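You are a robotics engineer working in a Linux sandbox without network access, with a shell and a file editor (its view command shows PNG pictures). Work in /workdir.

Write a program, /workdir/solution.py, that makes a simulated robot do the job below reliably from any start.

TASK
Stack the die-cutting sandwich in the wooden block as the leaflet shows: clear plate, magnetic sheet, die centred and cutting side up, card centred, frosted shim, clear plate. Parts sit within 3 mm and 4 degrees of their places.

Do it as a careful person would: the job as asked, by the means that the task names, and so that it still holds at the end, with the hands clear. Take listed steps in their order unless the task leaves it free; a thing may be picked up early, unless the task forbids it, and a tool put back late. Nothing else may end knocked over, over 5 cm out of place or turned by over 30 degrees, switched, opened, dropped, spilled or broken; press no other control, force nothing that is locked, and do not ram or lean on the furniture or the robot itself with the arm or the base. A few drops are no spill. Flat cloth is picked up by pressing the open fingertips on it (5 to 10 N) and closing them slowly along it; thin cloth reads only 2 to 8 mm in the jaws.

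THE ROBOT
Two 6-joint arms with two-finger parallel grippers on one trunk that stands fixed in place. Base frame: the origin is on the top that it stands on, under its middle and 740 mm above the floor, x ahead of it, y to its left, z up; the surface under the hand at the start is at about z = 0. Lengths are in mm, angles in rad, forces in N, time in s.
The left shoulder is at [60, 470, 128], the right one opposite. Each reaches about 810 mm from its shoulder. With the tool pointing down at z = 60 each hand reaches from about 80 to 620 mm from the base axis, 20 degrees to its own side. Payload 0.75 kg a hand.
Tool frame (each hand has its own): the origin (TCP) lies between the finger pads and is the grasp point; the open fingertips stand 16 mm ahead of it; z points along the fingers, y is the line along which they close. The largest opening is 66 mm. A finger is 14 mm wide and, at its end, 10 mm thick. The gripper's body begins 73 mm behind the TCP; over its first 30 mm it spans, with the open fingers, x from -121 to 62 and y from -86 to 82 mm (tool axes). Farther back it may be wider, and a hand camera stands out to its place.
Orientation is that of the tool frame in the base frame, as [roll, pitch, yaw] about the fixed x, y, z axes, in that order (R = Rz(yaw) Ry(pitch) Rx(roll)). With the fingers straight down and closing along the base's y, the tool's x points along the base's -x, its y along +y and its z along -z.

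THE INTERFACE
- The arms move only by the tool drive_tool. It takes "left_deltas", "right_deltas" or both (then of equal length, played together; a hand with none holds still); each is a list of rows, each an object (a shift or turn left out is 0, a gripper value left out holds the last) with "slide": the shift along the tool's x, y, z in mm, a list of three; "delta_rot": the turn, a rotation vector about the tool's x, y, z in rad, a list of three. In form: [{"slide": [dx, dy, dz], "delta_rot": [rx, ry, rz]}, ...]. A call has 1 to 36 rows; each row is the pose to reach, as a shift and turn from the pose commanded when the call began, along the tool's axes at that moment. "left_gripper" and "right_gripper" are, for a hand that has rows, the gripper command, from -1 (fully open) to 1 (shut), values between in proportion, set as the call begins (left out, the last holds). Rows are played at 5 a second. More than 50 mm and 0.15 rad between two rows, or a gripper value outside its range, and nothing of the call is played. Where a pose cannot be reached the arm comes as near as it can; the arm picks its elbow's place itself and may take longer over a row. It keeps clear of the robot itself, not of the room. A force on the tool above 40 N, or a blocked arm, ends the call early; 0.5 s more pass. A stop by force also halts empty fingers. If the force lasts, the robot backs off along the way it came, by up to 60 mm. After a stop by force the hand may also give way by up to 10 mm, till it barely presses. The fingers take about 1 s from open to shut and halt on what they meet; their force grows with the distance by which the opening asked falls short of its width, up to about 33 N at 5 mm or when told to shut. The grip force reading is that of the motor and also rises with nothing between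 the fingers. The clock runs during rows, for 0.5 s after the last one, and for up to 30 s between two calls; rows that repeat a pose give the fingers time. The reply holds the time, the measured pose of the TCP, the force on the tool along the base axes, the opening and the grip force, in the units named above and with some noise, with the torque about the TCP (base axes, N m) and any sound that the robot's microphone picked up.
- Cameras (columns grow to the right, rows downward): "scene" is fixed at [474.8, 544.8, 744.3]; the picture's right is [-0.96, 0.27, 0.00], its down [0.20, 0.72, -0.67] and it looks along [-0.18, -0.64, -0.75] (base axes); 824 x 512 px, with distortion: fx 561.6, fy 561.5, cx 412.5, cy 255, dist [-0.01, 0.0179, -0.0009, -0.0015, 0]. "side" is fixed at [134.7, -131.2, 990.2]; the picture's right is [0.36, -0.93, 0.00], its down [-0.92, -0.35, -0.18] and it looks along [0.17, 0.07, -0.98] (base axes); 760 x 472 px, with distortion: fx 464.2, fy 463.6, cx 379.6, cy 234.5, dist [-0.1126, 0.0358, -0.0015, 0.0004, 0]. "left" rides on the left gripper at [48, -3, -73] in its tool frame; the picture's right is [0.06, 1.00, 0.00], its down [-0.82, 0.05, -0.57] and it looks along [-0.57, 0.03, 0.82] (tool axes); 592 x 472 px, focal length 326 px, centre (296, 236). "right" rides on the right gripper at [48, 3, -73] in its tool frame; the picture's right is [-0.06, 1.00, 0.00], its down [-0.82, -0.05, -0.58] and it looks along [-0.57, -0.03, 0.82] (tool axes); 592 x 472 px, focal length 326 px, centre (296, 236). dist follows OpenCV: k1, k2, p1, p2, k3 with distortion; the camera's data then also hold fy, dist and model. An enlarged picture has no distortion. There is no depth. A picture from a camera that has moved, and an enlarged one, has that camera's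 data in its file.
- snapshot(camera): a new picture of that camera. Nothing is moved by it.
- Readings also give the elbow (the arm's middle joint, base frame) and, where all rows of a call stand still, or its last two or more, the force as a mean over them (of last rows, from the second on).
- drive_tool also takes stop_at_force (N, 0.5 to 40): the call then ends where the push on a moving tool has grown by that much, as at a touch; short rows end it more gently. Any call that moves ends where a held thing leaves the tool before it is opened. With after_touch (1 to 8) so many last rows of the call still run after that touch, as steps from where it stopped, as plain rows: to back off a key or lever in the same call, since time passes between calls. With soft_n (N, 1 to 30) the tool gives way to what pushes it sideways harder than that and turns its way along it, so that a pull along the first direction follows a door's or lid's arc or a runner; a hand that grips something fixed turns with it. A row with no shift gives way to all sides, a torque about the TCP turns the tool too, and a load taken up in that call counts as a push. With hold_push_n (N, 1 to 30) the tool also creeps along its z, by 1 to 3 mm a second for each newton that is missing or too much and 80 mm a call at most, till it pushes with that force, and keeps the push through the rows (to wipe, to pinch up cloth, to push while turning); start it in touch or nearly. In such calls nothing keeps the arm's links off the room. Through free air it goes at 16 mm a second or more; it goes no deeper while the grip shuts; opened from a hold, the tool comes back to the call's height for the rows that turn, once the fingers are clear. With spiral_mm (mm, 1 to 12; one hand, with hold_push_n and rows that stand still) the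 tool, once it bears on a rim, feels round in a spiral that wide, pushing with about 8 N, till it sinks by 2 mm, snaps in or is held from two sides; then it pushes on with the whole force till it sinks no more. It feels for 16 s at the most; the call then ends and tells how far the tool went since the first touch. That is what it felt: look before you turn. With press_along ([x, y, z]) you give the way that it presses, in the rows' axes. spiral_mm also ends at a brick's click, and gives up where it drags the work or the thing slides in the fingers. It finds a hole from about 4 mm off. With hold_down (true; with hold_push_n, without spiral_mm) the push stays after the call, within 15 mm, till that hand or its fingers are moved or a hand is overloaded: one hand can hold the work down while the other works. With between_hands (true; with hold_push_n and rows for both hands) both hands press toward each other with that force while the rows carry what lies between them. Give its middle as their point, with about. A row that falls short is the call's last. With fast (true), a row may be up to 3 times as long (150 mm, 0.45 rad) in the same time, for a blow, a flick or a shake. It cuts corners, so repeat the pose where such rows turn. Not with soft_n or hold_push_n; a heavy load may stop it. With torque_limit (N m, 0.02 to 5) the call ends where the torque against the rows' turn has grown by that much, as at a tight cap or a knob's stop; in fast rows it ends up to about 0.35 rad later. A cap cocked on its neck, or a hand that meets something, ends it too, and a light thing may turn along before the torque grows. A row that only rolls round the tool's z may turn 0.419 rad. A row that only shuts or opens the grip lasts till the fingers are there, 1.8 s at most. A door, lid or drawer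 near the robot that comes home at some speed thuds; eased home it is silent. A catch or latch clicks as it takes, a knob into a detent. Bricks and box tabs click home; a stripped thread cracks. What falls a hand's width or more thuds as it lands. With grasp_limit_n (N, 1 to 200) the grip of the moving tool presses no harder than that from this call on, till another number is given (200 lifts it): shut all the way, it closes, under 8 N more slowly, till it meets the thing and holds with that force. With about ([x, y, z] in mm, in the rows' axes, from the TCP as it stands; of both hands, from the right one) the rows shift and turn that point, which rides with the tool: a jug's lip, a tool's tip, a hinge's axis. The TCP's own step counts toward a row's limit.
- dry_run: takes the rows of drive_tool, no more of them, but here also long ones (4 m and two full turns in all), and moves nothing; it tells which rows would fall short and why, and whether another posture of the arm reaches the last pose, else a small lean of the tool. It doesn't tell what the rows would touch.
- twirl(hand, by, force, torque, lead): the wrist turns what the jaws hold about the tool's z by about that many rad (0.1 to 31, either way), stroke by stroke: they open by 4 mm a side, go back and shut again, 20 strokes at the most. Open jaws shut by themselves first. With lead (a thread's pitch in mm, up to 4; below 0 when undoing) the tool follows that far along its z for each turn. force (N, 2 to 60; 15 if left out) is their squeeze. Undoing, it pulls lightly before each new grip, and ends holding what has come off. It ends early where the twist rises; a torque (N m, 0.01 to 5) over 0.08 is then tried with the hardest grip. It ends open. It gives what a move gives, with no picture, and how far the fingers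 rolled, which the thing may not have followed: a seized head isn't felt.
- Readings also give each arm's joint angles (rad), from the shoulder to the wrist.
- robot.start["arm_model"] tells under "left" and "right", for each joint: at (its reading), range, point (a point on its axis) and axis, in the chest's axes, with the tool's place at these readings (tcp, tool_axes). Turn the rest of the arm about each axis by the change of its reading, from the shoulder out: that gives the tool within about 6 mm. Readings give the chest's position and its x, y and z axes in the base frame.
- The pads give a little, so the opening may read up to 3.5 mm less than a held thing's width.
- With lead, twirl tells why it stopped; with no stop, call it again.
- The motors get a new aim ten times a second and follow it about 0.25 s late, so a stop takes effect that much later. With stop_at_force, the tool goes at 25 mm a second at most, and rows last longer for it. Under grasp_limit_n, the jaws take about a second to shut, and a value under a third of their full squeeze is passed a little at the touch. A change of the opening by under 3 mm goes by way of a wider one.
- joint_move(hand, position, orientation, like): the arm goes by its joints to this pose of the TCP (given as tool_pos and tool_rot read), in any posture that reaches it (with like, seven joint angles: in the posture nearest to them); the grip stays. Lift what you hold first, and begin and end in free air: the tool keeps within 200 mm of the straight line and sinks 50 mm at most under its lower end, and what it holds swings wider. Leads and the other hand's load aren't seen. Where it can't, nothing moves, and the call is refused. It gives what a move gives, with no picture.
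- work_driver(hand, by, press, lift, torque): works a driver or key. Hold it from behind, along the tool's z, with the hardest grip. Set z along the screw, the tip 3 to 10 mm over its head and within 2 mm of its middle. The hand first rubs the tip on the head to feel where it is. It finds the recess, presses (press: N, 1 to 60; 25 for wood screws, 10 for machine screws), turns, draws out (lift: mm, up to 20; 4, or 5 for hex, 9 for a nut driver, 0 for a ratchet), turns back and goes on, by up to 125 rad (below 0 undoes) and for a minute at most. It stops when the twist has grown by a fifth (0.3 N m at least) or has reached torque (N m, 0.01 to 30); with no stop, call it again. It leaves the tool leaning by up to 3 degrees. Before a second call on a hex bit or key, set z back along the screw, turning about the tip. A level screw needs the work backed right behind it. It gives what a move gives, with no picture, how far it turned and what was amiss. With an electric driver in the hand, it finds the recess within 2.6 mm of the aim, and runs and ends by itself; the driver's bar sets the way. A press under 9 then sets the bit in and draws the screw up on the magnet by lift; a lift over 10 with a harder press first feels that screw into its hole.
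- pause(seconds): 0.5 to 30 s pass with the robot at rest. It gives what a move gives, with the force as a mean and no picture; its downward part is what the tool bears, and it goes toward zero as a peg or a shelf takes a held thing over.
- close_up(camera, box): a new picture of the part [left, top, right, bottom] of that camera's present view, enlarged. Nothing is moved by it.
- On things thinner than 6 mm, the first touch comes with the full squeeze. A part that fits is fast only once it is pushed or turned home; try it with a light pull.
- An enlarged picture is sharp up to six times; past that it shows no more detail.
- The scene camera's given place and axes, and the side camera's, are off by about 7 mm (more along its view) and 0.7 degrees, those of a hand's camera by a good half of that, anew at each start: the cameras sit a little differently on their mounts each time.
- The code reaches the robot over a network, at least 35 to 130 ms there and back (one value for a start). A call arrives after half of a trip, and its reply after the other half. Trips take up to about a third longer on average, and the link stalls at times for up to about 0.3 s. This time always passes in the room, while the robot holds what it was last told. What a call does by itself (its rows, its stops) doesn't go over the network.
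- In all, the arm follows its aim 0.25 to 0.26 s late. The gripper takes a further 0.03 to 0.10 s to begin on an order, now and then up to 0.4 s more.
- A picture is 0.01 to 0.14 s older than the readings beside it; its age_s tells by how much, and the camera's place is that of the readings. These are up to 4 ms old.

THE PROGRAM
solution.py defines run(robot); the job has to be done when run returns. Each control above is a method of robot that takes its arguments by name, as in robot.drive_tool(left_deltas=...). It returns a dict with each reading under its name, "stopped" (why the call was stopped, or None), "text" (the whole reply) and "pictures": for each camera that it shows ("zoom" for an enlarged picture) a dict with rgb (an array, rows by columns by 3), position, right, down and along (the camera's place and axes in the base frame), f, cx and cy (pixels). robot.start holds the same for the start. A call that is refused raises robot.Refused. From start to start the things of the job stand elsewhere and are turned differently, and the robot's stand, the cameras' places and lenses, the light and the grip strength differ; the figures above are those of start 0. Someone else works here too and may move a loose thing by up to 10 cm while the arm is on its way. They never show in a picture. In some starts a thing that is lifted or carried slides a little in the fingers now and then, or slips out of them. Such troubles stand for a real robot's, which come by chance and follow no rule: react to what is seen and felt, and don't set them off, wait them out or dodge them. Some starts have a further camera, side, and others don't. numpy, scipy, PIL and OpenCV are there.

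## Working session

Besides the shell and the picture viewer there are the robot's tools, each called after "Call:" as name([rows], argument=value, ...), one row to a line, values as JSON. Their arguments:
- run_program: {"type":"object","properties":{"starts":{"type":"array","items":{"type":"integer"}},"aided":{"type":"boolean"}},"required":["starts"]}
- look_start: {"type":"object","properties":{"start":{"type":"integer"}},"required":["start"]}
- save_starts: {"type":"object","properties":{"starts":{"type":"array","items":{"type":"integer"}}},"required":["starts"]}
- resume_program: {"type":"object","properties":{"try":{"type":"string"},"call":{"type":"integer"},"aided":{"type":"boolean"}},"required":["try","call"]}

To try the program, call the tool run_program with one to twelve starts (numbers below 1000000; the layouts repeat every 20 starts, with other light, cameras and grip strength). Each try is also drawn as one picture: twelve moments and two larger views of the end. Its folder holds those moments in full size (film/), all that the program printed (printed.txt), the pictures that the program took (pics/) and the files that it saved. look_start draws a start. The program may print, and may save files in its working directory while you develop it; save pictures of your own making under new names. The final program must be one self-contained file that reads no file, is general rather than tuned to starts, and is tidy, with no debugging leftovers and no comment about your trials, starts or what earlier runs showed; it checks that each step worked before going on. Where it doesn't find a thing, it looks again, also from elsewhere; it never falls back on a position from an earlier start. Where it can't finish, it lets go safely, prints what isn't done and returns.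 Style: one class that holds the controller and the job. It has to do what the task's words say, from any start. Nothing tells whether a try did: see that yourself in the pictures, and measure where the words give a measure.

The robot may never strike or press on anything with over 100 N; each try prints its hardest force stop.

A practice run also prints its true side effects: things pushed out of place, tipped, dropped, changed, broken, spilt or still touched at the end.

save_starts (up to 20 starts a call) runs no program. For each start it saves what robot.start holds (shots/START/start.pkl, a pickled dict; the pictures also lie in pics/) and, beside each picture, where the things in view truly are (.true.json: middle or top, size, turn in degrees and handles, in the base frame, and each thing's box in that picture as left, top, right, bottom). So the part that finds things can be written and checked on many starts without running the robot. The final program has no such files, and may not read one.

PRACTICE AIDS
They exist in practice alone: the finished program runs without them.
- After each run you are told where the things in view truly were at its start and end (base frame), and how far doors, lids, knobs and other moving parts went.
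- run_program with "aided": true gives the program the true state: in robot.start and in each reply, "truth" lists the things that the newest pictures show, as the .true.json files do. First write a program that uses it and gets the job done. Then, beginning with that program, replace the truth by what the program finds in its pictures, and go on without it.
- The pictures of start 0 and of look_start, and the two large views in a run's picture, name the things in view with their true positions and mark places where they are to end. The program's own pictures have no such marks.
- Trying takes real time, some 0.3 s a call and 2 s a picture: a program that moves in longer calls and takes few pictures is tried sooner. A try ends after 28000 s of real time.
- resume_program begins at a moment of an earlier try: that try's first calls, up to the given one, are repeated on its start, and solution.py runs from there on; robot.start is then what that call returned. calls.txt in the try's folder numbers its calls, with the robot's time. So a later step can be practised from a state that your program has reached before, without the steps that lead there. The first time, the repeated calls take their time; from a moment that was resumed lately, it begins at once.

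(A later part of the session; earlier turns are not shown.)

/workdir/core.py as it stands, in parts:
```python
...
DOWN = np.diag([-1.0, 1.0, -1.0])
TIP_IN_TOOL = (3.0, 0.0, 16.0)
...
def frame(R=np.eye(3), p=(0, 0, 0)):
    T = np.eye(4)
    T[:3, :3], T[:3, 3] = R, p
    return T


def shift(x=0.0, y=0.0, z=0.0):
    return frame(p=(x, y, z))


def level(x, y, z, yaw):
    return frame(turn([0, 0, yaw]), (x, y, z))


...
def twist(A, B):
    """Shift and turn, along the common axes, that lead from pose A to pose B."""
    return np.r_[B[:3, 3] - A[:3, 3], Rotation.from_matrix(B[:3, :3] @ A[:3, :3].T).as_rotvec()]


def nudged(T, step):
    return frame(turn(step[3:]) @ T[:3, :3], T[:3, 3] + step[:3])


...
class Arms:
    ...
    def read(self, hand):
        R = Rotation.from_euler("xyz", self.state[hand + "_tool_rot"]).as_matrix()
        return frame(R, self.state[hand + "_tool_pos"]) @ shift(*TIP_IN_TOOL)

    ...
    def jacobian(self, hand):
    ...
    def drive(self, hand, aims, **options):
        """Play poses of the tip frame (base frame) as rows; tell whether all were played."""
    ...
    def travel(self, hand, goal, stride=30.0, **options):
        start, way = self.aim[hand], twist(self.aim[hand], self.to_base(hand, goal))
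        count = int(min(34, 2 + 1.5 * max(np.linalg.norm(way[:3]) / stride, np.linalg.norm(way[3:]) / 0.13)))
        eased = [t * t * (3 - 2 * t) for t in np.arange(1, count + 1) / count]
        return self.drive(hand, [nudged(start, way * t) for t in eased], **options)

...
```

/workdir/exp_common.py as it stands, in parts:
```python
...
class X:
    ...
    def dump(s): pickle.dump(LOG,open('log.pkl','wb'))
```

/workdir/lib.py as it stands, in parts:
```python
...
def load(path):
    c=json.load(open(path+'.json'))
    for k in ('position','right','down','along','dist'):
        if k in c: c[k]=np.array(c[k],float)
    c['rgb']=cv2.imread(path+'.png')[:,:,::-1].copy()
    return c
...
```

Call:
run_program(starts=[10], aided=true)

```text
start 10: the program ran to its end; ended at 350 s after 266 calls; force stops 0; side effects: none; picture: runs/006_start10/film.png
truly, at the start (base frame, mm): lay-up block middle [225.0, 70.0, 31.0], turned -90.0 degrees; narrow cutting plate middle [195.0, 280.0, 19.0], turned -90.0 degrees; narrow magnetic sheet middle [325.0, -140.0, 18.0], turned -90.0 degrees; snowflake die middle [345.0, 130.0, 18.0], turned -90.0 degrees; card panel middle [345.0, 25.0, 18.0], turned -90.0 degrees; narrow frosted shim middle [325.0, 280.0, 18.0], turned -90.0 degrees; narrow cutting plate middle [195.0, -140.0, 19.0], turned -90.0 degrees; green project board middle [270.0, 70.0, 9.0], turned -90.0 degrees; sandwich leaflet middle [544.0, 53.0, 133.0], turned -89.0 degrees
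truly, at the end (base frame, mm): lay-up block middle [224.0, 70.0, 31.0], turned -90.0 degrees; narrow cutting plate middle [224.0, 71.0, 46.0], turned -90.0 degrees; narrow magnetic sheet middle [224.0, 70.0, 39.0], turned -90.0 degrees; snowflake die middle [210.0, 85.0, 42.0], turned -99.0 degrees; card panel middle [224.0, 67.0, 40.0], turned -93.0 degrees; narrow frosted shim middle [224.0, 71.0, 44.0], turned -91.0 degrees; narrow cutting plate middle [224.0, 70.0, 37.0], turned -90.0 degrees; green project board middle [270.0, 70.0, 9.0], turned -90.0 degrees; sandwich leaflet middle [544.0, 53.0, 133.0], turned -89.0 degrees
 [3.03 4.71 1.62 6.86 1.96 8.12]
313 settle 4 [0.71 0.78 0.77] [ 0.   -0.14 -0.25] [1.01 2.16 1.62 5.53 1.96 3.95]
315 settle 5 [1.37 0.18 0.07] [ 0.01 -0.37 -0.14] [-0.48  2.19  1.62  5.53  0.42  2.97]
316 settle 6 [0.99 0.52 0.11] [ 0.52 -0.82 -0.15] [3.57 2.19 1.62 5.53 0.6  8.57]
319 look plate shut True [-2.75  0.26  0.13] [-1.17  1.38  0.24] tip [174.23 259.03   5.97] gap 55.8 8.8
322 look plate lifted True [-3.6  -0.47 -0.37] [-1.35  1.68 -0.28] tip [173.33 262.54  65.82] gap 55.8 8.5
325 look plate over True [-2.    0.94  0.83] [-1.02  2.15 -0.57] tip [207.01  55.59  71.43] gap 55.8 8.7
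325 settle 0 [ -2.01  -5.59 -23.43] [-0.58 -0.63  0.31] [3.57 2.19 1.62 5.53 0.6  8.57]
328 settle 1 [ 2.35 -0.34  1.69] [-0.43 -0.75 -0.21] [ 1.09 -1.12  2.57  5.53 -5.    3.73]
330 settle 2 [-0.91  0.42  1.79] [-0.19  0.11  0.12] [ 1.09 -3.67  2.57  7.99 -1.12  3.73]
331 settle 3 [-0.22  1.3   0.71] [0.1  0.17 0.06] [ 1.   -4.4   2.57  7.99  4.07  4.47]
332 settle 4 [ 1.75 -0.63  0.49] [-0.38 -0.36 -0.39] [ 0.77 -5.03  2.57  7.99  0.7   4.47]
333 settle 5 [0.08 0.02 0.12] [ 0.14 -0.47 -0.4 ] [ 2.35 -4.44  2.57  7.99  2.19  2.44]
334 settle 6 [1.45 0.1  0.02] [ 0.09 -0.75 -0.23] [ 2.35 -4.44  2.57  7.99  2.19  0.25]
334 look plate over2 True [-1.81  1.19  0.73] [-1.05  2.03 -0.5 ] tip [203.74  50.15  47.88] gap 55.8 9.1
334 settle 0 [ 1.26 -0.15 -1.88] [ 0.12 -0.63 -0.3 ] [ 2.35 -4.44  2.57  7.99  2.19  0.25]
336 settle 1 [ 0.85 -0.63 -1.6 ] [-0.15  0.01  0.28] [ 0.32 -1.21  2.57 10.36 -0.19  0.25]
337 settle 2 [1.18 0.1  0.31] [-0.05 -0.4  -0.06] [ 0.99 -1.92  2.57 10.36 -1.71  2.14]
338 settle 3 [1.65 0.3  0.41] [-0.05 -0.63 -0.18] [-0.34 -1.92  2.85 10.36 -1.71 -0.33]
340 settle 4 [-0.21 -0.13  0.4 ] [-0.15 -0.11  0.11] [-0.34 -2.45  2.85 11.53 -1.41 -0.33]
341 settle 0 [ 1.21  0.08 -3.68] [ 0.23 -0.46 -0.24] [-0.34 -0.21  2.03 11.53 -2.49 -0.55]
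343 settle 1 [ 0.51  1.24 -0.76] [ 0.46 -0.46 -0.31] [-1.35  1.83  2.03 11.53  1.73 -5.02]
344 settle 2 [ 0.82  0.75 -0.86] [ 0.47 -0.91 -0.08] [-0.42  1.83  4.16 11.53  1.73 -2.53]
345 settle 3 [ 1.18  0.17 -0.6 ] [-0.16 -0.05  0.05] [-2.33  2.27  4.16 11.72 -0.77 -3.76]
345 look plate seated True [-1.87  1.51  0.65] [-0.91  2.01 -0.34] tip [203.76  50.15  33.82] gap 55.3 9.0
350 look plate left True [-2.19  1.31  0.6 ] [-0.98  2.13 -0.58] tip [202.86  52.22  61.03] gap 63.6 0.0
   truth narrow cutting plate [224.0, 71.0, 46.0] -90.0 3 [40.0, 51.0]
   truth narrow cutting plate [224.0, 70.0, 37.0] -90.0 0 [35.0, 38.0]
```

```bash
cd /workdir; head -c 9000 runs/006_start10/printed.txt; grep -E "look|truth" runs/006_start10/printed.txt | tail -n +14
```

```text
left [ 0.99  1.54  1.14 -0.    0.01 -0.01]
right [-2.75  0.56 -3.75  0.01  0.   -0.  ]
time_s: 1.9
left_tool_pos: [326.9, 133.8, 270.4]
left_tool_rot: [3.121, -0.014, 3.138]
left_force: [-2.5, 3.6, -2.1]
left_ft_torque: [-0.12, -0.03, 0.01]
left_finger_gap: 66.1
left_gripper_force: 0.1
left_joint angles: [0.901, 0.291, 0.0, 1.037, 0.0, 1.838, 0.895]
left_elbow: [152.8, 360.3, 399.2]
r
time_s: 3.9
left_tool_pos: [250.7, 399.1, 217.7]
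left_tool_rot: [3.134, -0.012, -3.141]
left_force: [2.7, -1.5, 2.2]
left_ft_torque: [0.04, 0.02, 0.07]
left_finger_gap: 66.1
left_gripper_force: 0.0
left_joint angles: [0.36, -0.506, 0.0, 2.082, -0.002, 1.58, 0.358]
left_elbow: [-26.0, 503.8, 417.3]
r
12 look plate hover True [-0.53  6.36 -0.76] [ 0.79 -2.45  5.2 ] tip [ 174.68 -154.25   23.36] gap 66.0 0.0
12 settle 0 [ 0.32 -5.75 -5.36] [-0.39  2.26 -4.72] [0. 0. 0. 0. 0. 0.]
14 settle 1 [4.31 3.41 7.43] [ 1.12 -0.71 -0.13] [-3.12 -5.6  -5.35 -4.54  0.    1.17]
16 settle 2 [-1.    2.21  4.36] [ 0.71 -0.32  0.02] [ -1.55 -11.2   -4.67  -4.54   0.     0.11]
17 settle 3 [-1.23  1.23  2.78] [ 0.42 -0.2   0.07] [  1.63 -16.8   -4.67  -4.54  -0.81   2.58]
18 settle 4 [-0.17  0.77  0.69] [ 0.19 -0.09  0.11] [  2.4  -17.44  -4.67  -4.54  -0.89   1.88]
20 settle 5 [ 0.18 -0.34  0.11] [-0.2   0.03 -0.08] [  1.95 -16.61  -4.67  -4.54   1.86   1.88]
22 look plate down True [-0.35  6.09 -1.17] [ 0.83 -2.46  5.21] tip [ 174.71 -162.07    4.41] gap 66.0 0.1
22 settle 0 [0.29 2.07 0.59] [ 0.27  0.09 -0.18] [  1.95 -15.77  -6.52  -4.54  -0.9    1.88]
23 settle 1 [ 0.12 -0.2   0.11] [-0.02  0.32 -0.08] [  0.73 -15.77  -5.68  -4.54  -1.63   0.76]
26 look plate shut True [-0.36  5.87 -0.93] [ 0.73 -2.39  5.29] tip [ 175.21 -159.03    5.41] gap 55.7 5.8
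29 look plate lifted True [ 0.6   6.09 -0.97] [ 0.83 -2.54  4.87] tip [ 172.64 -165.97   56.34] gap 55.7 5.2
32 look plate over True [-1.67  7.68 -1.88] [ 0.96 -2.61  3.82] tip [205.06  46.36  57.09] gap 55.7 5.6
32 settle 0 [-0.06  3.64 -9.09] [ 1.42 -0.13  1.27] [  0.73 -15.77  -5.68  -4.54  -1.63   0.76]
34 settle 1 [ 0.12  2.03 10.34] [1.01 0.07 0.21] [  0.74 -21.37  -9.19  -4.54   1.12  -1.02]
36 settle 2 [-0.09  1.51  7.25] [ 0.91  0.37 -0.14] [  0.16 -26.97  -9.19  -4.54  -4.37   0.3 ]
38 settle 3 [-0.24  0.37  4.89] [ 0.4   0.54 -0.16] [  0.41 -31.21  -9.19  -4.54  -0.67   2.92]
39 settle 4 [2.11 0.13 1.09] [ 0.28 -0.03 -0.16] [ -2.07 -34.37  -9.19  -4.51  -5.9    2.92]
40 settle 5 [-1.8  -3.5  -3.24] [-0.93  0.36  0.07] [ -1.67 -34.37  -4.04  -4.51  -5.9    2.92]
42 settle 6 [-1.16  1.43  4.09] [0.27 0.3  0.18] [ -0.84 -34.37  -9.64  -4.51  -0.3    2.92]
42 look plate over2 True [-1.67  7.51 -2.  ] [ 0.89 -2.66  3.88] tip [206.16  48.39  43.79] gap 55.7 5.3
42 settle 0 [-1.16  1.61  2.21] [0.34 0.35 0.12] [ -0.84 -34.37  -9.64  -4.51  -0.3    2.92]
43 settle 1 [-0.38  0.24  0.23] [0.11 0.41 0.11] [ -0.25 -34.37  -9.96  -4.51  -0.64   2.31]
45 settle 0 [ -0.68   0.32 -11.96] [-0.01  0.75  0.16] [ -0.71 -34.37 -12.14  -4.51   2.38  -0.01]
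47 settle 1 [ 0.63 -0.49  0.17] [-0.69 -0.05  0.07] [ -0.67 -34.37 -14.82  -7.01   7.38  -0.68]
48 settle 2 [-0.21  0.31 -2.15] [-0.35  0.12  0.03] [ -1.49 -34.37 -14.82  -7.01   1.78  -2.74]
49 settle 3 [-0.77 -0.25 -4.84] [-0.57  0.3  -0.09] [ -1.2  -29.29 -14.82  -7.01  -1.18  -2.74]
49 look plate seated True [-1.42  7.32 -1.81] [ 0.91 -2.84  3.99] tip [206.02  50.05  28.63] gap 55.7 5.4
53 look plate left True [-1.63  7.4  -1.93] [ 0.95 -2.64  3.75] tip [203.56  46.96  58.64] gap 63.5 0.1
   truth narrow cutting plate [195.0, 280.0, 19.0] -90.0 0 [17.0, 20.0]
   truth narrow cutting plate [225.0, 69.0, 37.0] -90.0 0 [35.0, 38.0]
60 look magnet hover True [ 0.63  4.03 -1.58] [ 0.06 -2.6   5.  ] tip [ 304.76 -162.92   22.63] gap 63.5 0.0
60 settle 0 [ 0.24  2.92 -4.63] [ 1.36 -0.4  -1.02] [ -1.2  -29.29 -14.82  -7.01  -1.18  -2.74]
62 settle 1 [-3.5   0.23 -0.45] [ 0.23  0.9  -0.22] [  1.34 -29.29 -12.3   -7.01   2.02   0.68]
63 settle 2 [-0.7  -0.22 -0.85] [0.1  0.21 0.12] [  1.34 -29.29 -11.72  -5.53   2.56  -1.31]
64 settle 3 [-0.45  0.15 -0.14] [ 0.    0.33 -0.17] [  1.82 -29.29 -13.34  -5.53   5.28   1.13]
66 look magnet down True [ 0.52  4.61 -0.88] [ 0.09 -2.72  4.99] tip [ 306.2  -157.82   12.42] gap 63.5 0.0
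66 settle 0 [-1.2  -2.18 -6.92] [-0.26  1.02 -0.23] [ -0.11 -23.69  -9.47  -5.53   2.15  -0.12]
68 settle 1 [-0.03 -0.43 -2.15] [ 0.01 -0.19  0.3 ] [  0.46 -20.48  -9.47  -7.64   1.26  -2.08]
69 settle 2 [-0.79  1.5   0.15] [ 0.08  0.33 -0.1 ] [  0.19 -20.48 -11.56  -7.64   2.49  -4.25]
70 settle 3 [-1.42  1.23  0.16] [ 0.15  0.73 -0.44] [  0.97 -20.48 -11.56  -7.64   2.61  -0.61]
72 settle 4 [-0.09  0.15  0.16] [-0.1   0.33  0.01] [  0.97 -20.48 -11.56  -7.33   2.61  -0.62]
75 look magnet shut True [ 0.42  4.47 -0.99] [ 0.04 -2.64  5.08] tip [ 304.78 -160.51    5.53] gap 55.5 8.8
77 look magnet lifted True [ 0.89  4.25 -1.33] [ 0.07 -2.76  4.78] tip [ 301.49 -164.84   51.73] gap 55.5 8.8
80 look magnet over True [-1.82  7.26 -2.01] [ 0.9  -2.7   3.83] tip [204.77  48.59  58.2 ] gap 55.5 8.3
80 settle 0 [  0.23   1.41 -10.2 ] [ 0.56 -0.26  1.16] [  0.97 -20.48 -11.56  -7.33   2.61  -0.62]
83 settle 1 [0.01 3.14 1.78] [ 1.01 -0.01  0.14] [  0.43 -20.48 -17.16  -7.33  -0.49  -2.37]
84 settle 2 [-1.51 -0.57 -0.06] [ 0.22  0.68 -0.07] [ -0.23 -24.65 -17.16  -7.33  -4.82  -2.37]
85 settle 3 [ 0.2  -1.75 -0.15] [-0.07  0.28 -0.14] [ -1.88 -24.65 -17.16  -5.39   0.62  -2.37]
86 settle 4 [-1.24 -0.7  -0.46] [ 0.1   0.45 -0.01] [ -1.66 -24.65 -17.16  -5.39   4.06  -1.82]
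88 settle 5 [-0.08  2.62  2.89] [0.9  0.28 0.02] [ -0.7  -24.65 -22.76  -5.39   5.79  -0.57]
89 settle 6 [-2.82 -1.37 -0.84] [-0.19  1.08 -0.02] [ -0.25 -27.04 -22.76  -5.39   5.69   0.11]
89 look magnet over2 True [-1.5   7.39 -1.87] [ 0.8  -2.67  3.92] tip [208.15  51.5   48.98] gap 55.5 8.4
89 settle 0 [-3.15 -1.5  -2.98] [-0.09  1.06 -0.11] [ -0.25 -27.04 -22.76  -5.39   5.69   0.11]
91 settle 1 [ 1.1  -0.71 -1.81] [ 0.32 -0.2  -0.21] [ -1.32 -27.04 -17.16  -6.83   0.09   0.11]
92 settle 2 [-1.95  0.15 -1.7 ] [0.19 0.03 0.07] [  0.16 -27.04 -18.    -6.83   1.38   0.8 ]
93 settle 3 [-0.61 -0.21  0.59] [0.31 0.26 0.02] [ -0.33 -27.04 -17.24  -6.83   2.46   0.26]
95 settle 4 [-1.69  0.23 -3.01] [0.42 0.55 0.02] [  0.32 -27.2  -17.24  -6.83  -3.14   0.26]
96 settle 5 [ 0.48 -1.4  -1.09] [ 0.02 -0.08  0.01] [  0.32 -27.2  -14.12 -10.01  -2.26   0.26]
97 settle 6 [-0.78  1.37 -1.63] [0.6  0.14 0.03] [  0.06 -27.2  -13.85 -10.01  -6.71  -0.35]
99 settle 0 [-2.02 -1.74 -9.57] [-0.2   0.95 -0.12] [ -0.95 -27.2   -8.25 -10.01  -5.56  -0.35]
101 settle 1 [-1.29 -0.67 -2.46] [-0.61  0.14  0.09] [  0.35 -27.2  -13.85 -10.03   0.04  -0.07]
102 settle 2 [-1.11  0.46 -2.67] [-0.2   0.55 -0.12] [ -0.47 -23.99 -13.85 -10.03  -1.79  -0.07]
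103 settle 3 [-1.25 -0.37 -2.46] [-0.32  1.06 -0.12] [ -1.32 -20.38 -13.85 -10.03   0.1    0.17]
103 look magnet seated True [-1.73  7.14 -1.57] [ 0.83 -2.76  4.07] tip [206.02  50.12  32.07] gap 55.5 8.5
107 look magnet left True [-1.86  7.34 -2.15] [ 0.9  -2.67  3.72] tip [201.37  47.03  58.62] gap 64.3 0.0
   truth narrow magnetic sheet [226.0, 71.0, 44.0] -90.0 4 [38.0, 50.0]
121 look die hover True [-1.48  0.8  -0.09] [-1.5   1.61 -0.33] tip [323.9  113.41  21.93] gap 54.0 0.0
121 settle 0 [ 1.1  -3.41 -3.93] [ 1.09 -1.94 -0.24] [0. 0. 0. 0. 0. 0.]
123 settle 1 [ 0.48 -4.34  9.13] [-1.13 -0.48  0.2 ] [ 1.71 -5.6   0.    4.49 -1.4   1.82]
125 settle 2 [2.47 0.27 8.68] [-0.39 -0.09  0.07] [ -0.59 -11.2    0.     4.49   4.08   0.98]
127 settle 3 [ 2.39 -2.6   7.17] [-0.62 -0.49 -0.04] [  0.02 -16.8    0.     4.49  -0.19   1.96]
128 settle 4 [ 2.13 -2.73  4.26] [-0.74 -0.61 -0.16] [  0.3  -21.53  -3.5    4.49  -3.69   0.28]
130 settle 5 [0.99 0.76 0.92] [ 0.29 -0.15  0.05] [  0.3  -22.82  -3.5    4.49  -3.83   2.06]
131 settle 6 [0.79 0.79 0.43] [ 0.41 -0.15  0.05] [ -0.99 -22.82  -6.14   4.49   0.32   1.71]
133 look die down True [-1.35  0.99  0.48] [-1.52  1.68 -0.29] tip [324.57 110.72   9.43] gap 54.0 0.1
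133 settle 0 [ 0.43 -0.72 -3.43] [ 0.7  -0.4  -0.52] [  0.59 -17.22 -10.35   4.49   1.65   1.71]
135 settle 1 [-0.89  0.23 -1.24] [ 0.54  0.3  -0.  ] [  2.02 -14.96 -10.35   3.     3.78   3.92]
136 settle 2 [ 0.73  1.02 -0.75] [ 0.48  0.24 -0.12] [  0.19 -13.37 -10.35   3.     5.18   0.88]
137 settle 3 [ 0.87  0.07 -0.45] [ 0.3   0.12 -0.11] [ -1.01 -12.43 -10.35   3.     3.84  -1.6 ]
138 settle 4 [ 0.43 -0.69  1.33] [ 0.07 -0.11 -0.16] [ -0.63 -15.56 -10.35   3.     0.18  -2.82]
140 settle 5 [ 0.83 -0.91  1.13] [ 0.02 -0.16  0.13] [ -0.63 -15.56 -14.34   3.     2.5   -1.59]
141 settle 6 [-0.9   1.47 -1.55] [ 0.3   0.01 -0.11] [ -0.63 -15.56  -9.52   3.    -0.06  -2.32]
144 look die shut True [-1.17  1.03  0.51] [-1.51  1.68 -0.28] tip [326.37 107.18   8.46] gap 41.2 5.3
146 look die lifted True [-1.9   0.46  0.63] [-1.57  1.83 -0.54] tip [320.7  115.43  51.55] gap 41.2 5.3
149 look die over True [-2.19  1.22  0.6 ] [-0.96  2.09 -0.5 ] tip [205.21  54.39  56.69] gap 41.2 5.9
149 77 look magnet lifted True [ 0.89  4.25 -1.33] [ 0.07 -2.76  4.78] tip [ 301.49 -164.84   51.73] gap 55.5 8.8
80 look magnet over True [-1.82  7.26 -2.01] [ 0.9  -2.7   3.83] tip [204.77  48.59  58.2 ] gap 55.5 8.3
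89 look magnet over2 True [-1.5   7.39 -1.87] [ 0.8  -2.67  3.92] tip [208.15  51.5   48.98] gap 55.5 8.4
103 look magnet seated True [-1.73  7.14 -1.57] [ 0.83 -2.76  4.07] tip [206.02  50.12  32.07] gap 55.5 8.5
107 look magnet left True [-1.86  7.34 -2.15] [ 0.9  -2.67  3.72] tip [201.37  47.03  58.62] gap 64.3 0.0
   truth narrow magnetic sheet [226.0, 71.0, 44.0] -90.0 4 [38.0, 50.0]
121 look die hover True [-1.48  0.8  -0.09] [-1.5   1.61 -0.33] tip [323.9  113.41  21.93] gap 54.0 0.0
133 look die down True [-1.35  0.99  0.48] [-1.52  1.68 -0.29] tip [324.57 110.72   9.43] gap 54.0 0.1
144 look die shut True [-1.17  1.03  0.51] [-1.51  1.68 -0.28] tip [326.37 107.18   8.46] gap 41.2 5.3
146 look die lifted True [-1.9   0.46  0.63] [-1.57  1.83 -0.54] tip [320.7  115.43  51.55] gap 41.2 5.3
149 look die over True [-2.19  1.22  0.6 ] [-0.96  2.09 -0.5 ] tip [205.21  54.39  56.69] gap 41.2 5.9
157 look die over2 True [-1.93  1.23  0.82] [-0.94  1.98 -0.49] tip [203.08  50.14  47.78] gap 41.2 5.1
172 look die seated True [-1.74  1.47  0.54] [-0.9   1.94 -0.36] tip [204.8   47.48  32.84] gap 0.0 16.4
177 look die left True [-2.3   1.36  0.9 ] [-1.06  2.07 -0.52] tip [204.68  52.48  60.84] gap 49.7 0.1
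   truth snowflake die [232.0, 76.0, 40.0] -97.0 0 [39.0, 41.0]
183 look card hover True [-1.14  1.05  0.38] [-1.41  1.88 -0.84] tip [326.17   1.75  30.71] gap 63.9 0.1
194 look card down True [-1.02  1.27  0.57] [-1.32  1.85 -0.68] tip [325.66   4.05   5.63] gap 63.9 0.1
200 look card shut True [-1.15  1.05  0.64] [-1.47  1.95 -0.73] tip [326.3    5.15   5.83] gap 51.7 3.5
202 look card lifted True [-1.17  0.92  0.86] [-1.46  2.03 -1.  ] tip [324.3    6.98  55.72] gap 51.7 3.4
205 look card over True [-2.    1.16  0.41] [-0.98  2.16 -0.54] tip [205.99  49.86  64.62] gap 51.7 3.8
213 look card over2 True [-2.02  1.31  0.53] [-0.94  2.03 -0.41] tip [204.41  49.3   48.38] gap 51.7 3.3
227 look card seated True [-1.86  1.46  0.59] [-0.91  1.98 -0.31] tip [205.01  48.39  31.74] gap 51.7 3.2
232 look card left True [-2.45  1.22  0.46] [-0.96  2.11 -0.56] tip [205.09  54.03  61.39] gap 59.6 0.0
   truth card panel [225.0, 68.0, 42.0] -90.0 0 [41.0, 42.0]
239 look shim hover True [-1.76 -0.17 -0.18] [-1.62  1.09 -0.05] tip [306.53 254.39  28.42] gap 65.8 0.1
247 look shim down True [-1.59  0.12  0.15] [-1.61  1.08  0.14] tip [301.88 260.09   4.83] gap 65.8 0.0
257 look shim shut True [-1.55  0.24  0.19] [-1.58  1.08  0.1 ] tip [304.94 260.28   5.56] gap 55.2 8.3
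260 look shim lifted True [-2.1  -0.77 -0.12] [-1.77  1.17 -0.31] tip [301.92 261.66  62.59] gap 55.2 8.4
263 look shim over True [-2.12  0.95  0.61] [-1.04  2.17 -0.57] tip [206.9   54.37  71.42] gap 55.2 8.4
273 look shim over2 True [-2.43  1.57  0.32] [-0.91  2.17 -0.34] tip [203.83  50.16  47.69] gap 55.2 7.9
287 look shim seated True [-1.73  1.43  0.92] [-0.96  1.91 -0.34] tip [205.08  49.96  31.47] gap 55.5 6.4
291 look shim left True [-2.31  1.36  0.67] [-0.99  2.13 -0.53] tip [204.67  52.85  60.4 ] gap 63.5 0.1
   truth narrow frosted shim [225.0, 70.0, 43.0] -90.0 0 [42.0, 43.0]
298 look plate hover True [-3.12  0.17 -0.29] [-1.13  1.52  0.01] tip [175.6  254.7   29.03] gap 63.5 0.1
308 look plate down True [-2.97  0.62  0.16] [-1.1   1.43  0.25] tip [174.91 259.15   6.71] gap 63.5 0.0
319 look plate shut True [-2.75  0.26  0.13] [-1.17  1.38  0.24] tip [174.23 259.03   5.97] gap 55.8 8.8
322 look plate lifted True [-3.6  -0.47 -0.37] [-1.35  1.68 -0.28] tip [173.33 262.54  65.82] gap 55.8 8.5
325 look plate over True [-2.    0.94  0.83] [-1.02  2.15 -0.57] tip [207.01  55.59  71.43] gap 55.8 8.7
334 look plate over2 True [-1.81  1.19  0.73] [-1.05  2.03 -0.5 ] tip [203.74  50.15  47.88] gap 55.8 9.1
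345 look plate seated True [-1.87  1.51  0.65] [-0.91  2.01 -0.34] tip [203.76  50.15  33.82] gap 55.3 9.0
350 look plate left True [-2.19  1.31  0.6 ] [-0.98  2.13 -0.58] tip [202.86  52.22  61.03] gap 63.6 0.0
   truth narrow cutting plate [224.0, 71.0, 46.0] -90.0 3 [40.0, 51.0]
   truth narrow cutting plate [224.0, 70.0, 37.0] -90.0 0 [35.0, 38.0]
```

```bash
cd /workdir; cat > exp3.py <<'EOF'

import pickle
np.set_printoptions(precision=1,suppress=True,linewidth=200)
LOG=[]
class X(Arms):
    def note(self,*a): pass
def run(robot):
    x=X(robot); st=robot.start; x.base=np.eye(4)
    for h,s in (('left',1),('right',-1)):
        p=[250,400*s,220]
        x.state=robot.joint_move(hand=h,position=p,orientation=[np.pi,0,np.pi],like=st[h+'_joint angles'])
        x.aim[h]=frame(DOWN,p)@shift(*TIP_IN_TOOL)
    print(x.state['text'])
    print(robot.dry_run(right_deltas=[dict(slide=[0,0,0])])['text'])
    print(robot.dry_run(right_deltas=[dict(slide=[0,100*k,100]) for k in range(1,8)]))
    h='right'
    for P in ((225,70,90),(300,-160,90)):
        G=level(*P,np.pi/2)@frame(DOWN)
        x.travel(h,G); x.state=robot.pause(seconds=1); J=x.jacobian(h)
        def rec(tag,j,c):
            q=np.linalg.solve(J,twist(G,x.read(h)))*1000
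            LOG.append((P,tag,j,c,q,x.state['time_s'],x.state[h+'_force']))
        for j,amp,stp in ((1,40,5),(2,30,5),(0,15,3),(3,40,8),(4,12,3)):
            seq=list(range(0,amp+1,stp))+list(range(amp-stp,-amp-1,-stp))+list(range(-amp+stp,1,stp))
            for c in seq:
                x.drive(h,[nudged(G,J[:,j]*c/1000)]); rec('step',j,c)
                if abs(c)==amp:
                    x.state=robot.pause(seconds=2); rec('pause',j,c)
    pickle.dump(LOG,open('log.pkl','wb'))
EOF
cat core.py exp3.py > solution.py
```

```text
(no output)
```

Call:
run_program(starts=[10,18])

```text
start 10: the program ran to its end; ended at 263 s after 262 calls; force stops 0; side effects: none; picture: runs/007_start10/film.png
truly, at the start (base frame, mm): lay-up block middle [225.0, 70.0, 31.0], turned -90.0 degrees; narrow cutting plate middle [195.0, 280.0, 19.0], turned -90.0 degrees; narrow magnetic sheet middle [325.0, -140.0, 18.0], turned -90.0 degrees; snowflake die middle [345.0, 130.0, 18.0], turned -90.0 degrees; card panel middle [345.0, 25.0, 18.0], turned -90.0 degrees; narrow frosted shim middle [325.0, 280.0, 18.0], turned -90.0 degrees; narrow cutting plate middle [195.0, -140.0, 19.0], turned -90.0 degrees; green project board middle [270.0, 70.0, 9.0], turned -90.0 degrees; sandwich leaflet middle [544.0, 53.0, 133.0], turned -89.0 degrees
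truly, at the end (base frame, mm): lay-up block middle [225.0, 70.0, 31.0], turned -90.0 degrees; narrow cutting plate middle [195.0, 280.0, 19.0], turned -90.0 degrees; narrow magnetic sheet middle [325.0, -140.0, 18.0], turned -90.0 degrees; snowflake die middle [345.0, 130.0, 18.0], turned -90.0 degrees; card panel middle [345.0, 25.0, 18.0], turned -90.0 degrees; narrow frosted shim middle [325.0, 280.0, 18.0], turned -90.0 degrees; narrow cutting plate middle [195.0, -140.0, 19.0], turned -90.0 degrees; green project board middle [270.0, 70.0, 9.0], turned -90.0 degrees; sandwich leaflet middle [544.0, 53.0, 133.0], turned -89.0 degrees
time_s: 3.6
left_tool_pos: [249.6, 399.2, 217.2]
left_tool_rot: [3.138, -0.014, 3.138]
left_force: [2.4, -1.5, 1.9]
left_ft_torque: [0.02, 0.09, 0.1]
left_finger_gap: 66.1
left_gripper_force: 0.0
left_joint angles: [0.356, -0.51, 0.0, 2.087, 0.002, 1.58, 0.353]
left_elbow: [-27.5, 501.8, 418.1]
right_tool_pos: [249.9, -398.6, 217.6]
right_tool_rot: [-3.138, -0.014, 3.14]
right_force: [3.1, 2.0, 1.7]
right_ft_torque: [0.0, 0.02, -0.12]
right_finger_gap: 66.0
right_gripper_force: 0.1
right_joint angles: [0.358, -0.508, 0.0, 2.084, 0.002, 1.58, 0.36]
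right_elbow: [-29.9, -503.5, 418.1]
chest position: [0.3, -0.0, 128.0]
chest axes: [[1.0, -0.0001, 0.0], [0.0001, 1.0, 0.0], [0.0, 0.0, 1.0]]
every row is in reach
{'stopped': None, 'text': 'right hand would fall short: row 5, 6, 7 (row 5: the arm is stretched; short by 26.0 mm and 0.0 rad; no clear posture reaches the last pose from here)', 'right hand would fall short': 'row 5, 6, 7 (row 5: the arm is stretched; short by 26.0 mm and 0.0 rad; no clear posture reaches the last pose from here)', 'pictures': {}}

start 18: the program ran to its end; ended at 252 s after 262 calls; force stops 0; side effects: none; picture: runs/007_start18/film.png
truly, at the start (base frame, mm): lay-up block middle [225.0, 70.0, 31.0], turned -90.0 degrees; narrow cutting plate middle [195.0, 280.0, 19.0], turned -90.0 degrees; narrow magnetic sheet middle [325.0, -140.0, 18.0], turned -90.0 degrees; snowflake die middle [345.0, 130.0, 18.0], turned -90.0 degrees; card panel middle [345.0, 25.0, 18.0], turned -90.0 degrees; narrow frosted shim middle [325.0, 280.0, 18.0], turned -90.0 degrees; narrow cutting plate middle [195.0, -140.0, 19.0], turned -90.0 degrees; green project board middle [270.0, 70.0, 9.0], turned -90.0 degrees; sandwich leaflet middle [541.0, 96.0, 133.0], turned -91.0 degrees
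truly, at the end (base frame, mm): lay-up block middle [225.0, 70.0, 31.0], turned -90.0 degrees; narrow cutting plate middle [195.0, 280.0, 19.0], turned -90.0 degrees; narrow magnetic sheet middle [325.0, -140.0, 18.0], turned -90.0 degrees; snowflake die middle [345.0, 130.0, 18.0], turned -90.0 degrees; card panel middle [345.0, 25.0, 18.0], turned -90.0 degrees; narrow frosted shim middle [325.0, 280.0, 18.0], turned -90.0 degrees; narrow cutting plate middle [195.0, -140.0, 19.0], turned -90.0 degrees; green project board middle [270.0, 70.0, 9.0], turned -90.0 degrees; sandwich leaflet middle [541.0, 96.0, 133.0], turned -91.0 degrees
time_s: 3.9
left_tool_pos: [249.8, 399.4, 217.4]
left_tool_rot: [3.14, -0.014, 3.138]
left_force: [1.6, -2.0, 2.0]
left_ft_torque: [0.04, 0.0, 0.08]
left_finger_gap: 65.7
left_gripper_force: 0.0
left_joint angles: [0.353, -0.51, 0.0, 2.087, 0.003, 1.58, 0.349]
left_elbow: [-27.6, 500.5, 420.8]
right_tool_pos: [249.8, -399.3, 217.9]
right_tool_rot: [-3.134, -0.009, -3.138]
right_force: [2.3, 2.8, 3.2]
right_ft_torque: [-0.05, 0.07, -0.07]
right_finger_gap: 66.0
right_gripper_force: 0.0
right_joint angles: [0.361, -0.511, 0.0, 2.086, -0.003, 1.58, 0.356]
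right_elbow: [-30.2, -505.0, 421.6]
chest position: [0.0, 0.0, 128.1]
chest axes: [[1.0, 0.0, 0.0], [0.0, 1.0, 0.0], [0.0, 0.0, 1.0]]
every row is in reach
{'stopped': None, 'text': 'right hand would fall short: row 5, 6, 7 (row 5: the arm is stretched; short by 26.0 mm and 0.0 rad; no clear posture reaches the last pose from here)', 'right hand would fall short': 'row 5, 6, 7 (row 5: the arm is stretched; short by 26.0 mm and 0.0 rad; no clear posture reaches the last pose from here)', 'pictures': {}}
```

```bash
cd /workdir; cat > an11.py <<'EOF'
import pickle, numpy as np
np.set_printoptions(precision=1,suppress=True,linewidth=250)
for run in ('007_start10','007_start18'):
    L=pickle.load(open(f'runs/{run}/log.pkl','rb'))
    for P in ((225,70,90),(300,-160,90)):
        for j in (1,2,0,3,4):
            E=[e for e in L if e[0]==P and e[2]==j]
            print(run[-2:],P,'joint',j,' '.join(('%d:%.1f'%(e[3],e[4][j]) if e[1]=='step' else '[%.1f]'%e[4][j]) for e in E))
            if j==1: print('     others', np.array([e[4] for e in E]).min(0), np.array([e[4] for e in E]).max(0))
EOF
python3 an11.py
```

```text
10 (225, 70, 90) joint 1 0:13.7 5:15.3 10:29.4 15:24.8 20:32.9 25:35.5 30:33.0 35:42.3 40:47.0 [45.4] 35:50.5 30:44.6 25:50.8 20:47.9 15:47.8 10:42.6 5:42.6 0:41.3 -5:38.1 -10:35.2 -15:25.8 -20:23.9 -25:19.2 -30:23.2 -35:18.8 -40:4.6 [1.6] -35:-2.1 -30:-2.0 -25:-2.8 -20:0.6 -15:0.2 -10:0.1 -5:-2.2 0:14.4
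     others [ -4.5  -2.8 -25.7  -1.9 -14.3   0.1] [-1.  50.8 28.1  3.2 26.4  8.7]
10 (225, 70, 90) joint 2 0:4.3 5:23.0 10:26.0 15:24.4 20:33.7 25:36.2 30:52.9 [55.9] 25:35.9 20:20.3 15:35.1 10:32.9 5:34.2 0:17.6 -5:7.4 -10:-1.5 -15:-6.0 -20:-14.5 -25:-21.6 -30:-36.2 [-31.6] -25:-16.3 -20:-15.2 -15:-7.1 -10:1.8 -5:7.2 0:12.2
10 (225, 70, 90) joint 0 0:-0.4 3:-0.2 6:1.0 9:2.2 12:4.9 15:8.3 [8.8] 12:8.8 9:8.9 6:8.9 3:8.4 0:4.4 -3:3.4 -6:-1.2 -9:-3.2 -12:-5.5 -15:-8.8 [-8.9] -12:-9.1 -9:-9.1 -6:-9.3 -3:-8.7 0:-5.0
10 (225, 70, 90) joint 3 0:1.7 8:5.0 16:11.1 24:22.8 32:26.4 40:38.5 [38.5] 32:35.5 24:24.5 16:21.0 8:8.7 0:8.7 -8:-3.1 -16:-14.3 -24:-18.5 -32:-29.2 -40:-40.7 [-40.7] -32:-36.5 -24:-22.9 -16:-21.3 -8:-8.2 0:-5.3
10 (225, 70, 90) joint 4 0:6.2 3:6.0 6:-3.2 9:15.0 12:13.8 [13.6] 9:14.1 6:3.9 3:2.6 0:3.3 -3:4.5 -6:4.9 -9:5.7 -12:14.8 [11.8] -9:5.7 -6:0.5 -3:0.8 0:-7.3
10 (300, -160, 90) joint 1 0:25.3 5:25.5 10:24.6 15:23.7 20:24.2 25:27.7 30:31.0 35:41.3 40:42.4 [43.3] 35:42.8 30:42.6 25:42.9 20:42.7 15:42.8 10:37.5 5:35.5 0:29.3 -5:24.0 -10:18.3 -15:13.3 -20:9.6 -25:4.4 -30:-2.0 -35:-3.3 -40:-6.2 [-11.5] -35:-11.7 -30:-11.7 -25:-12.0 -20:-12.0 -15:-8.2 -10:-4.1 -5:0.2 0:0.6
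     others [  1.1 -12.    4.1   0.2  -4.4   3.3] [ 5.2 43.3  9.5  3.1  7.1  8.7]
10 (300, -160, 90) joint 2 0:8.6 5:9.3 10:16.2 15:22.5 20:27.2 25:32.2 30:33.6 [35.9] 25:35.8 20:34.8 15:30.2 10:22.4 5:23.0 0:13.9 -5:6.3 -10:5.1 -15:-3.0 -20:-9.8 -25:-10.5 -30:-16.3 [-17.8] -25:-18.8 -20:-18.9 -15:-10.5 -10:-10.6 -5:0.5 0:8.2
10 (300, -160, 90) joint 0 0:1.5 3:1.6 6:1.8 9:3.8 12:6.1 15:12.1 [12.5] 12:12.6 9:12.6 6:12.5 3:9.8 0:7.8 -3:3.6 -6:1.8 -9:-3.9 -12:-5.4 -15:-6.8 [-7.6] -12:-8.0 -9:-8.6 -6:-8.5 -3:-8.3 0:-5.2
10 (300, -160, 90) joint 3 0:-1.5 8:5.3 16:12.2 24:19.0 32:28.7 40:36.7 [38.5] 32:31.7 24:29.8 16:21.1 8:11.8 0:4.2 -8:-4.5 -16:-13.9 -24:-22.7 -32:-30.6 -40:-39.0 [-39.0] -32:-32.7 -24:-27.0 -16:-19.6 -8:-13.8 0:-5.4
10 (300, -160, 90) joint 4 0:0.5 3:0.5 6:0.1 9:10.7 12:12.2 [11.3] 9:11.3 6:10.1 3:8.6 0:8.7 -3:-3.9 -6:-4.2 -9:-2.3 -12:-2.1 [-3.0] -9:-4.8 -6:-8.3 -3:-8.3 0:-8.7
18 (225, 70, 90) joint 1 0:12.7 5:14.4 10:17.1 15:25.1 20:38.1 25:45.9 30:43.9 35:47.1 40:53.0 [52.9] 35:53.4 30:51.7 25:53.1 20:50.5 15:54.6 10:46.3 5:45.8 0:48.1 -5:40.5 -10:37.9 -15:25.8 -20:26.8 -25:27.6 -30:16.3 -35:15.3 -40:8.4 [6.6] -35:4.9 -30:1.4 -25:0.2 -20:1.0 -15:1.2 -10:1.0 -5:14.1 0:11.8
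     others [ -3.9   0.2 -18.6  -5.1  -9.    1.1] [-0.8 54.6 18.3  0.7 19.7  8.7]
18 (225, 70, 90) joint 2 0:20.3 5:22.4 10:29.2 15:23.3 20:39.0 25:35.3 30:46.9 [49.8] 25:46.6 20:34.1 15:27.5 10:31.2 5:23.3 0:17.5 -5:-8.5 -10:-9.3 -15:-13.4 -20:-19.3 -25:-32.3 -30:-27.4 [-27.8] -25:-25.7 -20:-24.9 -15:-21.0 -10:-0.3 -5:-10.2 0:0.2
18 (225, 70, 90) joint 0 0:0.1 3:0.1 6:0.4 9:1.0 12:4.6 15:7.6 [7.9] 12:7.9 9:7.9 6:8.3 3:8.5 0:4.6 -3:1.0 -6:0.7 -9:-2.2 -12:-4.4 -15:-9.3 [-11.3] -12:-11.6 -9:-11.4 -6:-11.3 -3:-7.9 0:-5.3
18 (225, 70, 90) joint 3 0:-2.0 8:6.7 16:6.7 24:19.7 32:27.6 40:41.4 [41.7] 32:34.7 24:27.2 16:19.1 8:11.6 0:4.2 -8:-2.2 -16:-17.1 -24:-21.9 -32:-29.5 -40:-36.8 [-36.8] -32:-37.9 -24:-31.4 -16:-21.4 -8:-10.7 0:-2.0
18 (225, 70, 90) joint 4 0:2.7 3:-1.8 6:-5.0 9:2.0 12:0.7 [0.2] 9:7.4 6:10.0 3:-5.0 0:-0.6 -3:3.3 -6:-0.5 -9:-9.9 -12:-7.8 [-7.7] -9:-13.1 -6:-12.2 -3:-6.8 0:-8.9
18 (300, -160, 90) joint 1 0:22.8 5:22.6 10:23.2 15:22.7 20:24.0 25:30.5 30:37.5 35:41.6 40:43.8 [43.9] 35:43.4 30:43.5 25:43.4 20:43.3 15:43.1 10:37.0 5:30.3 0:28.7 -5:21.8 -10:15.6 -15:11.2 -20:9.3 -25:8.3 -30:-6.6 -35:-7.1 -40:-15.4 [-16.2] -35:-16.7 -30:-16.5 -25:-16.9 -20:-13.0 -15:-13.3 -10:-6.3 -5:0.7 0:3.6
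     others [  1.2 -16.9   3.2  -3.4  -5.1  -3.6] [ 8.1 43.9  9.8  2.7  6.7  7.6]
18 (300, -160, 90) joint 2 0:8.2 5:10.2 10:11.7 15:19.4 20:26.2 25:27.8 30:33.2 [34.8] 25:36.1 20:34.8 15:32.1 10:29.3 5:19.7 0:10.3 -5:9.7 -10:5.4 -15:-5.4 -20:-5.9 -25:-8.5 -30:-12.7 [-15.0] -25:-15.0 -20:-15.0 -15:-12.9 -10:-11.9 -5:-2.2 0:2.6
18 (300, -160, 90) joint 0 0:1.7 3:1.8 6:2.4 9:5.8 12:5.8 15:8.7 [8.8] 12:8.6 9:8.9 6:8.6 3:8.6 0:6.0 -3:1.9 -6:2.5 -9:-0.2 -12:-2.9 -15:-4.5 [-5.9] -12:-6.1 -9:-6.1 -6:-6.1 -3:-5.6 0:-5.0
18 (300, -160, 90) joint 3 0:-3.7 8:1.9 16:8.8 24:21.2 32:24.5 40:38.6 [40.3] 32:39.1 24:26.7 16:14.5 8:14.2 0:2.7 -8:-7.7 -16:-10.5 -24:-21.3 -32:-31.6 -40:-33.3 [-33.3] -32:-33.3 -24:-26.8 -16:-19.6 -8:-13.6 0:-6.6
18 (300, -160, 90) joint 4 0:-1.8 3:-1.8 6:-0.7 9:8.8 12:8.8 [8.7] 9:8.7 6:8.7 3:5.2 0:-0.9 -3:-0.8 -6:-2.5 -9:-8.4 -12:-9.3 [-9.0] -9:-9.0 -6:-5.2 -3:-5.3 0:-3.7
```

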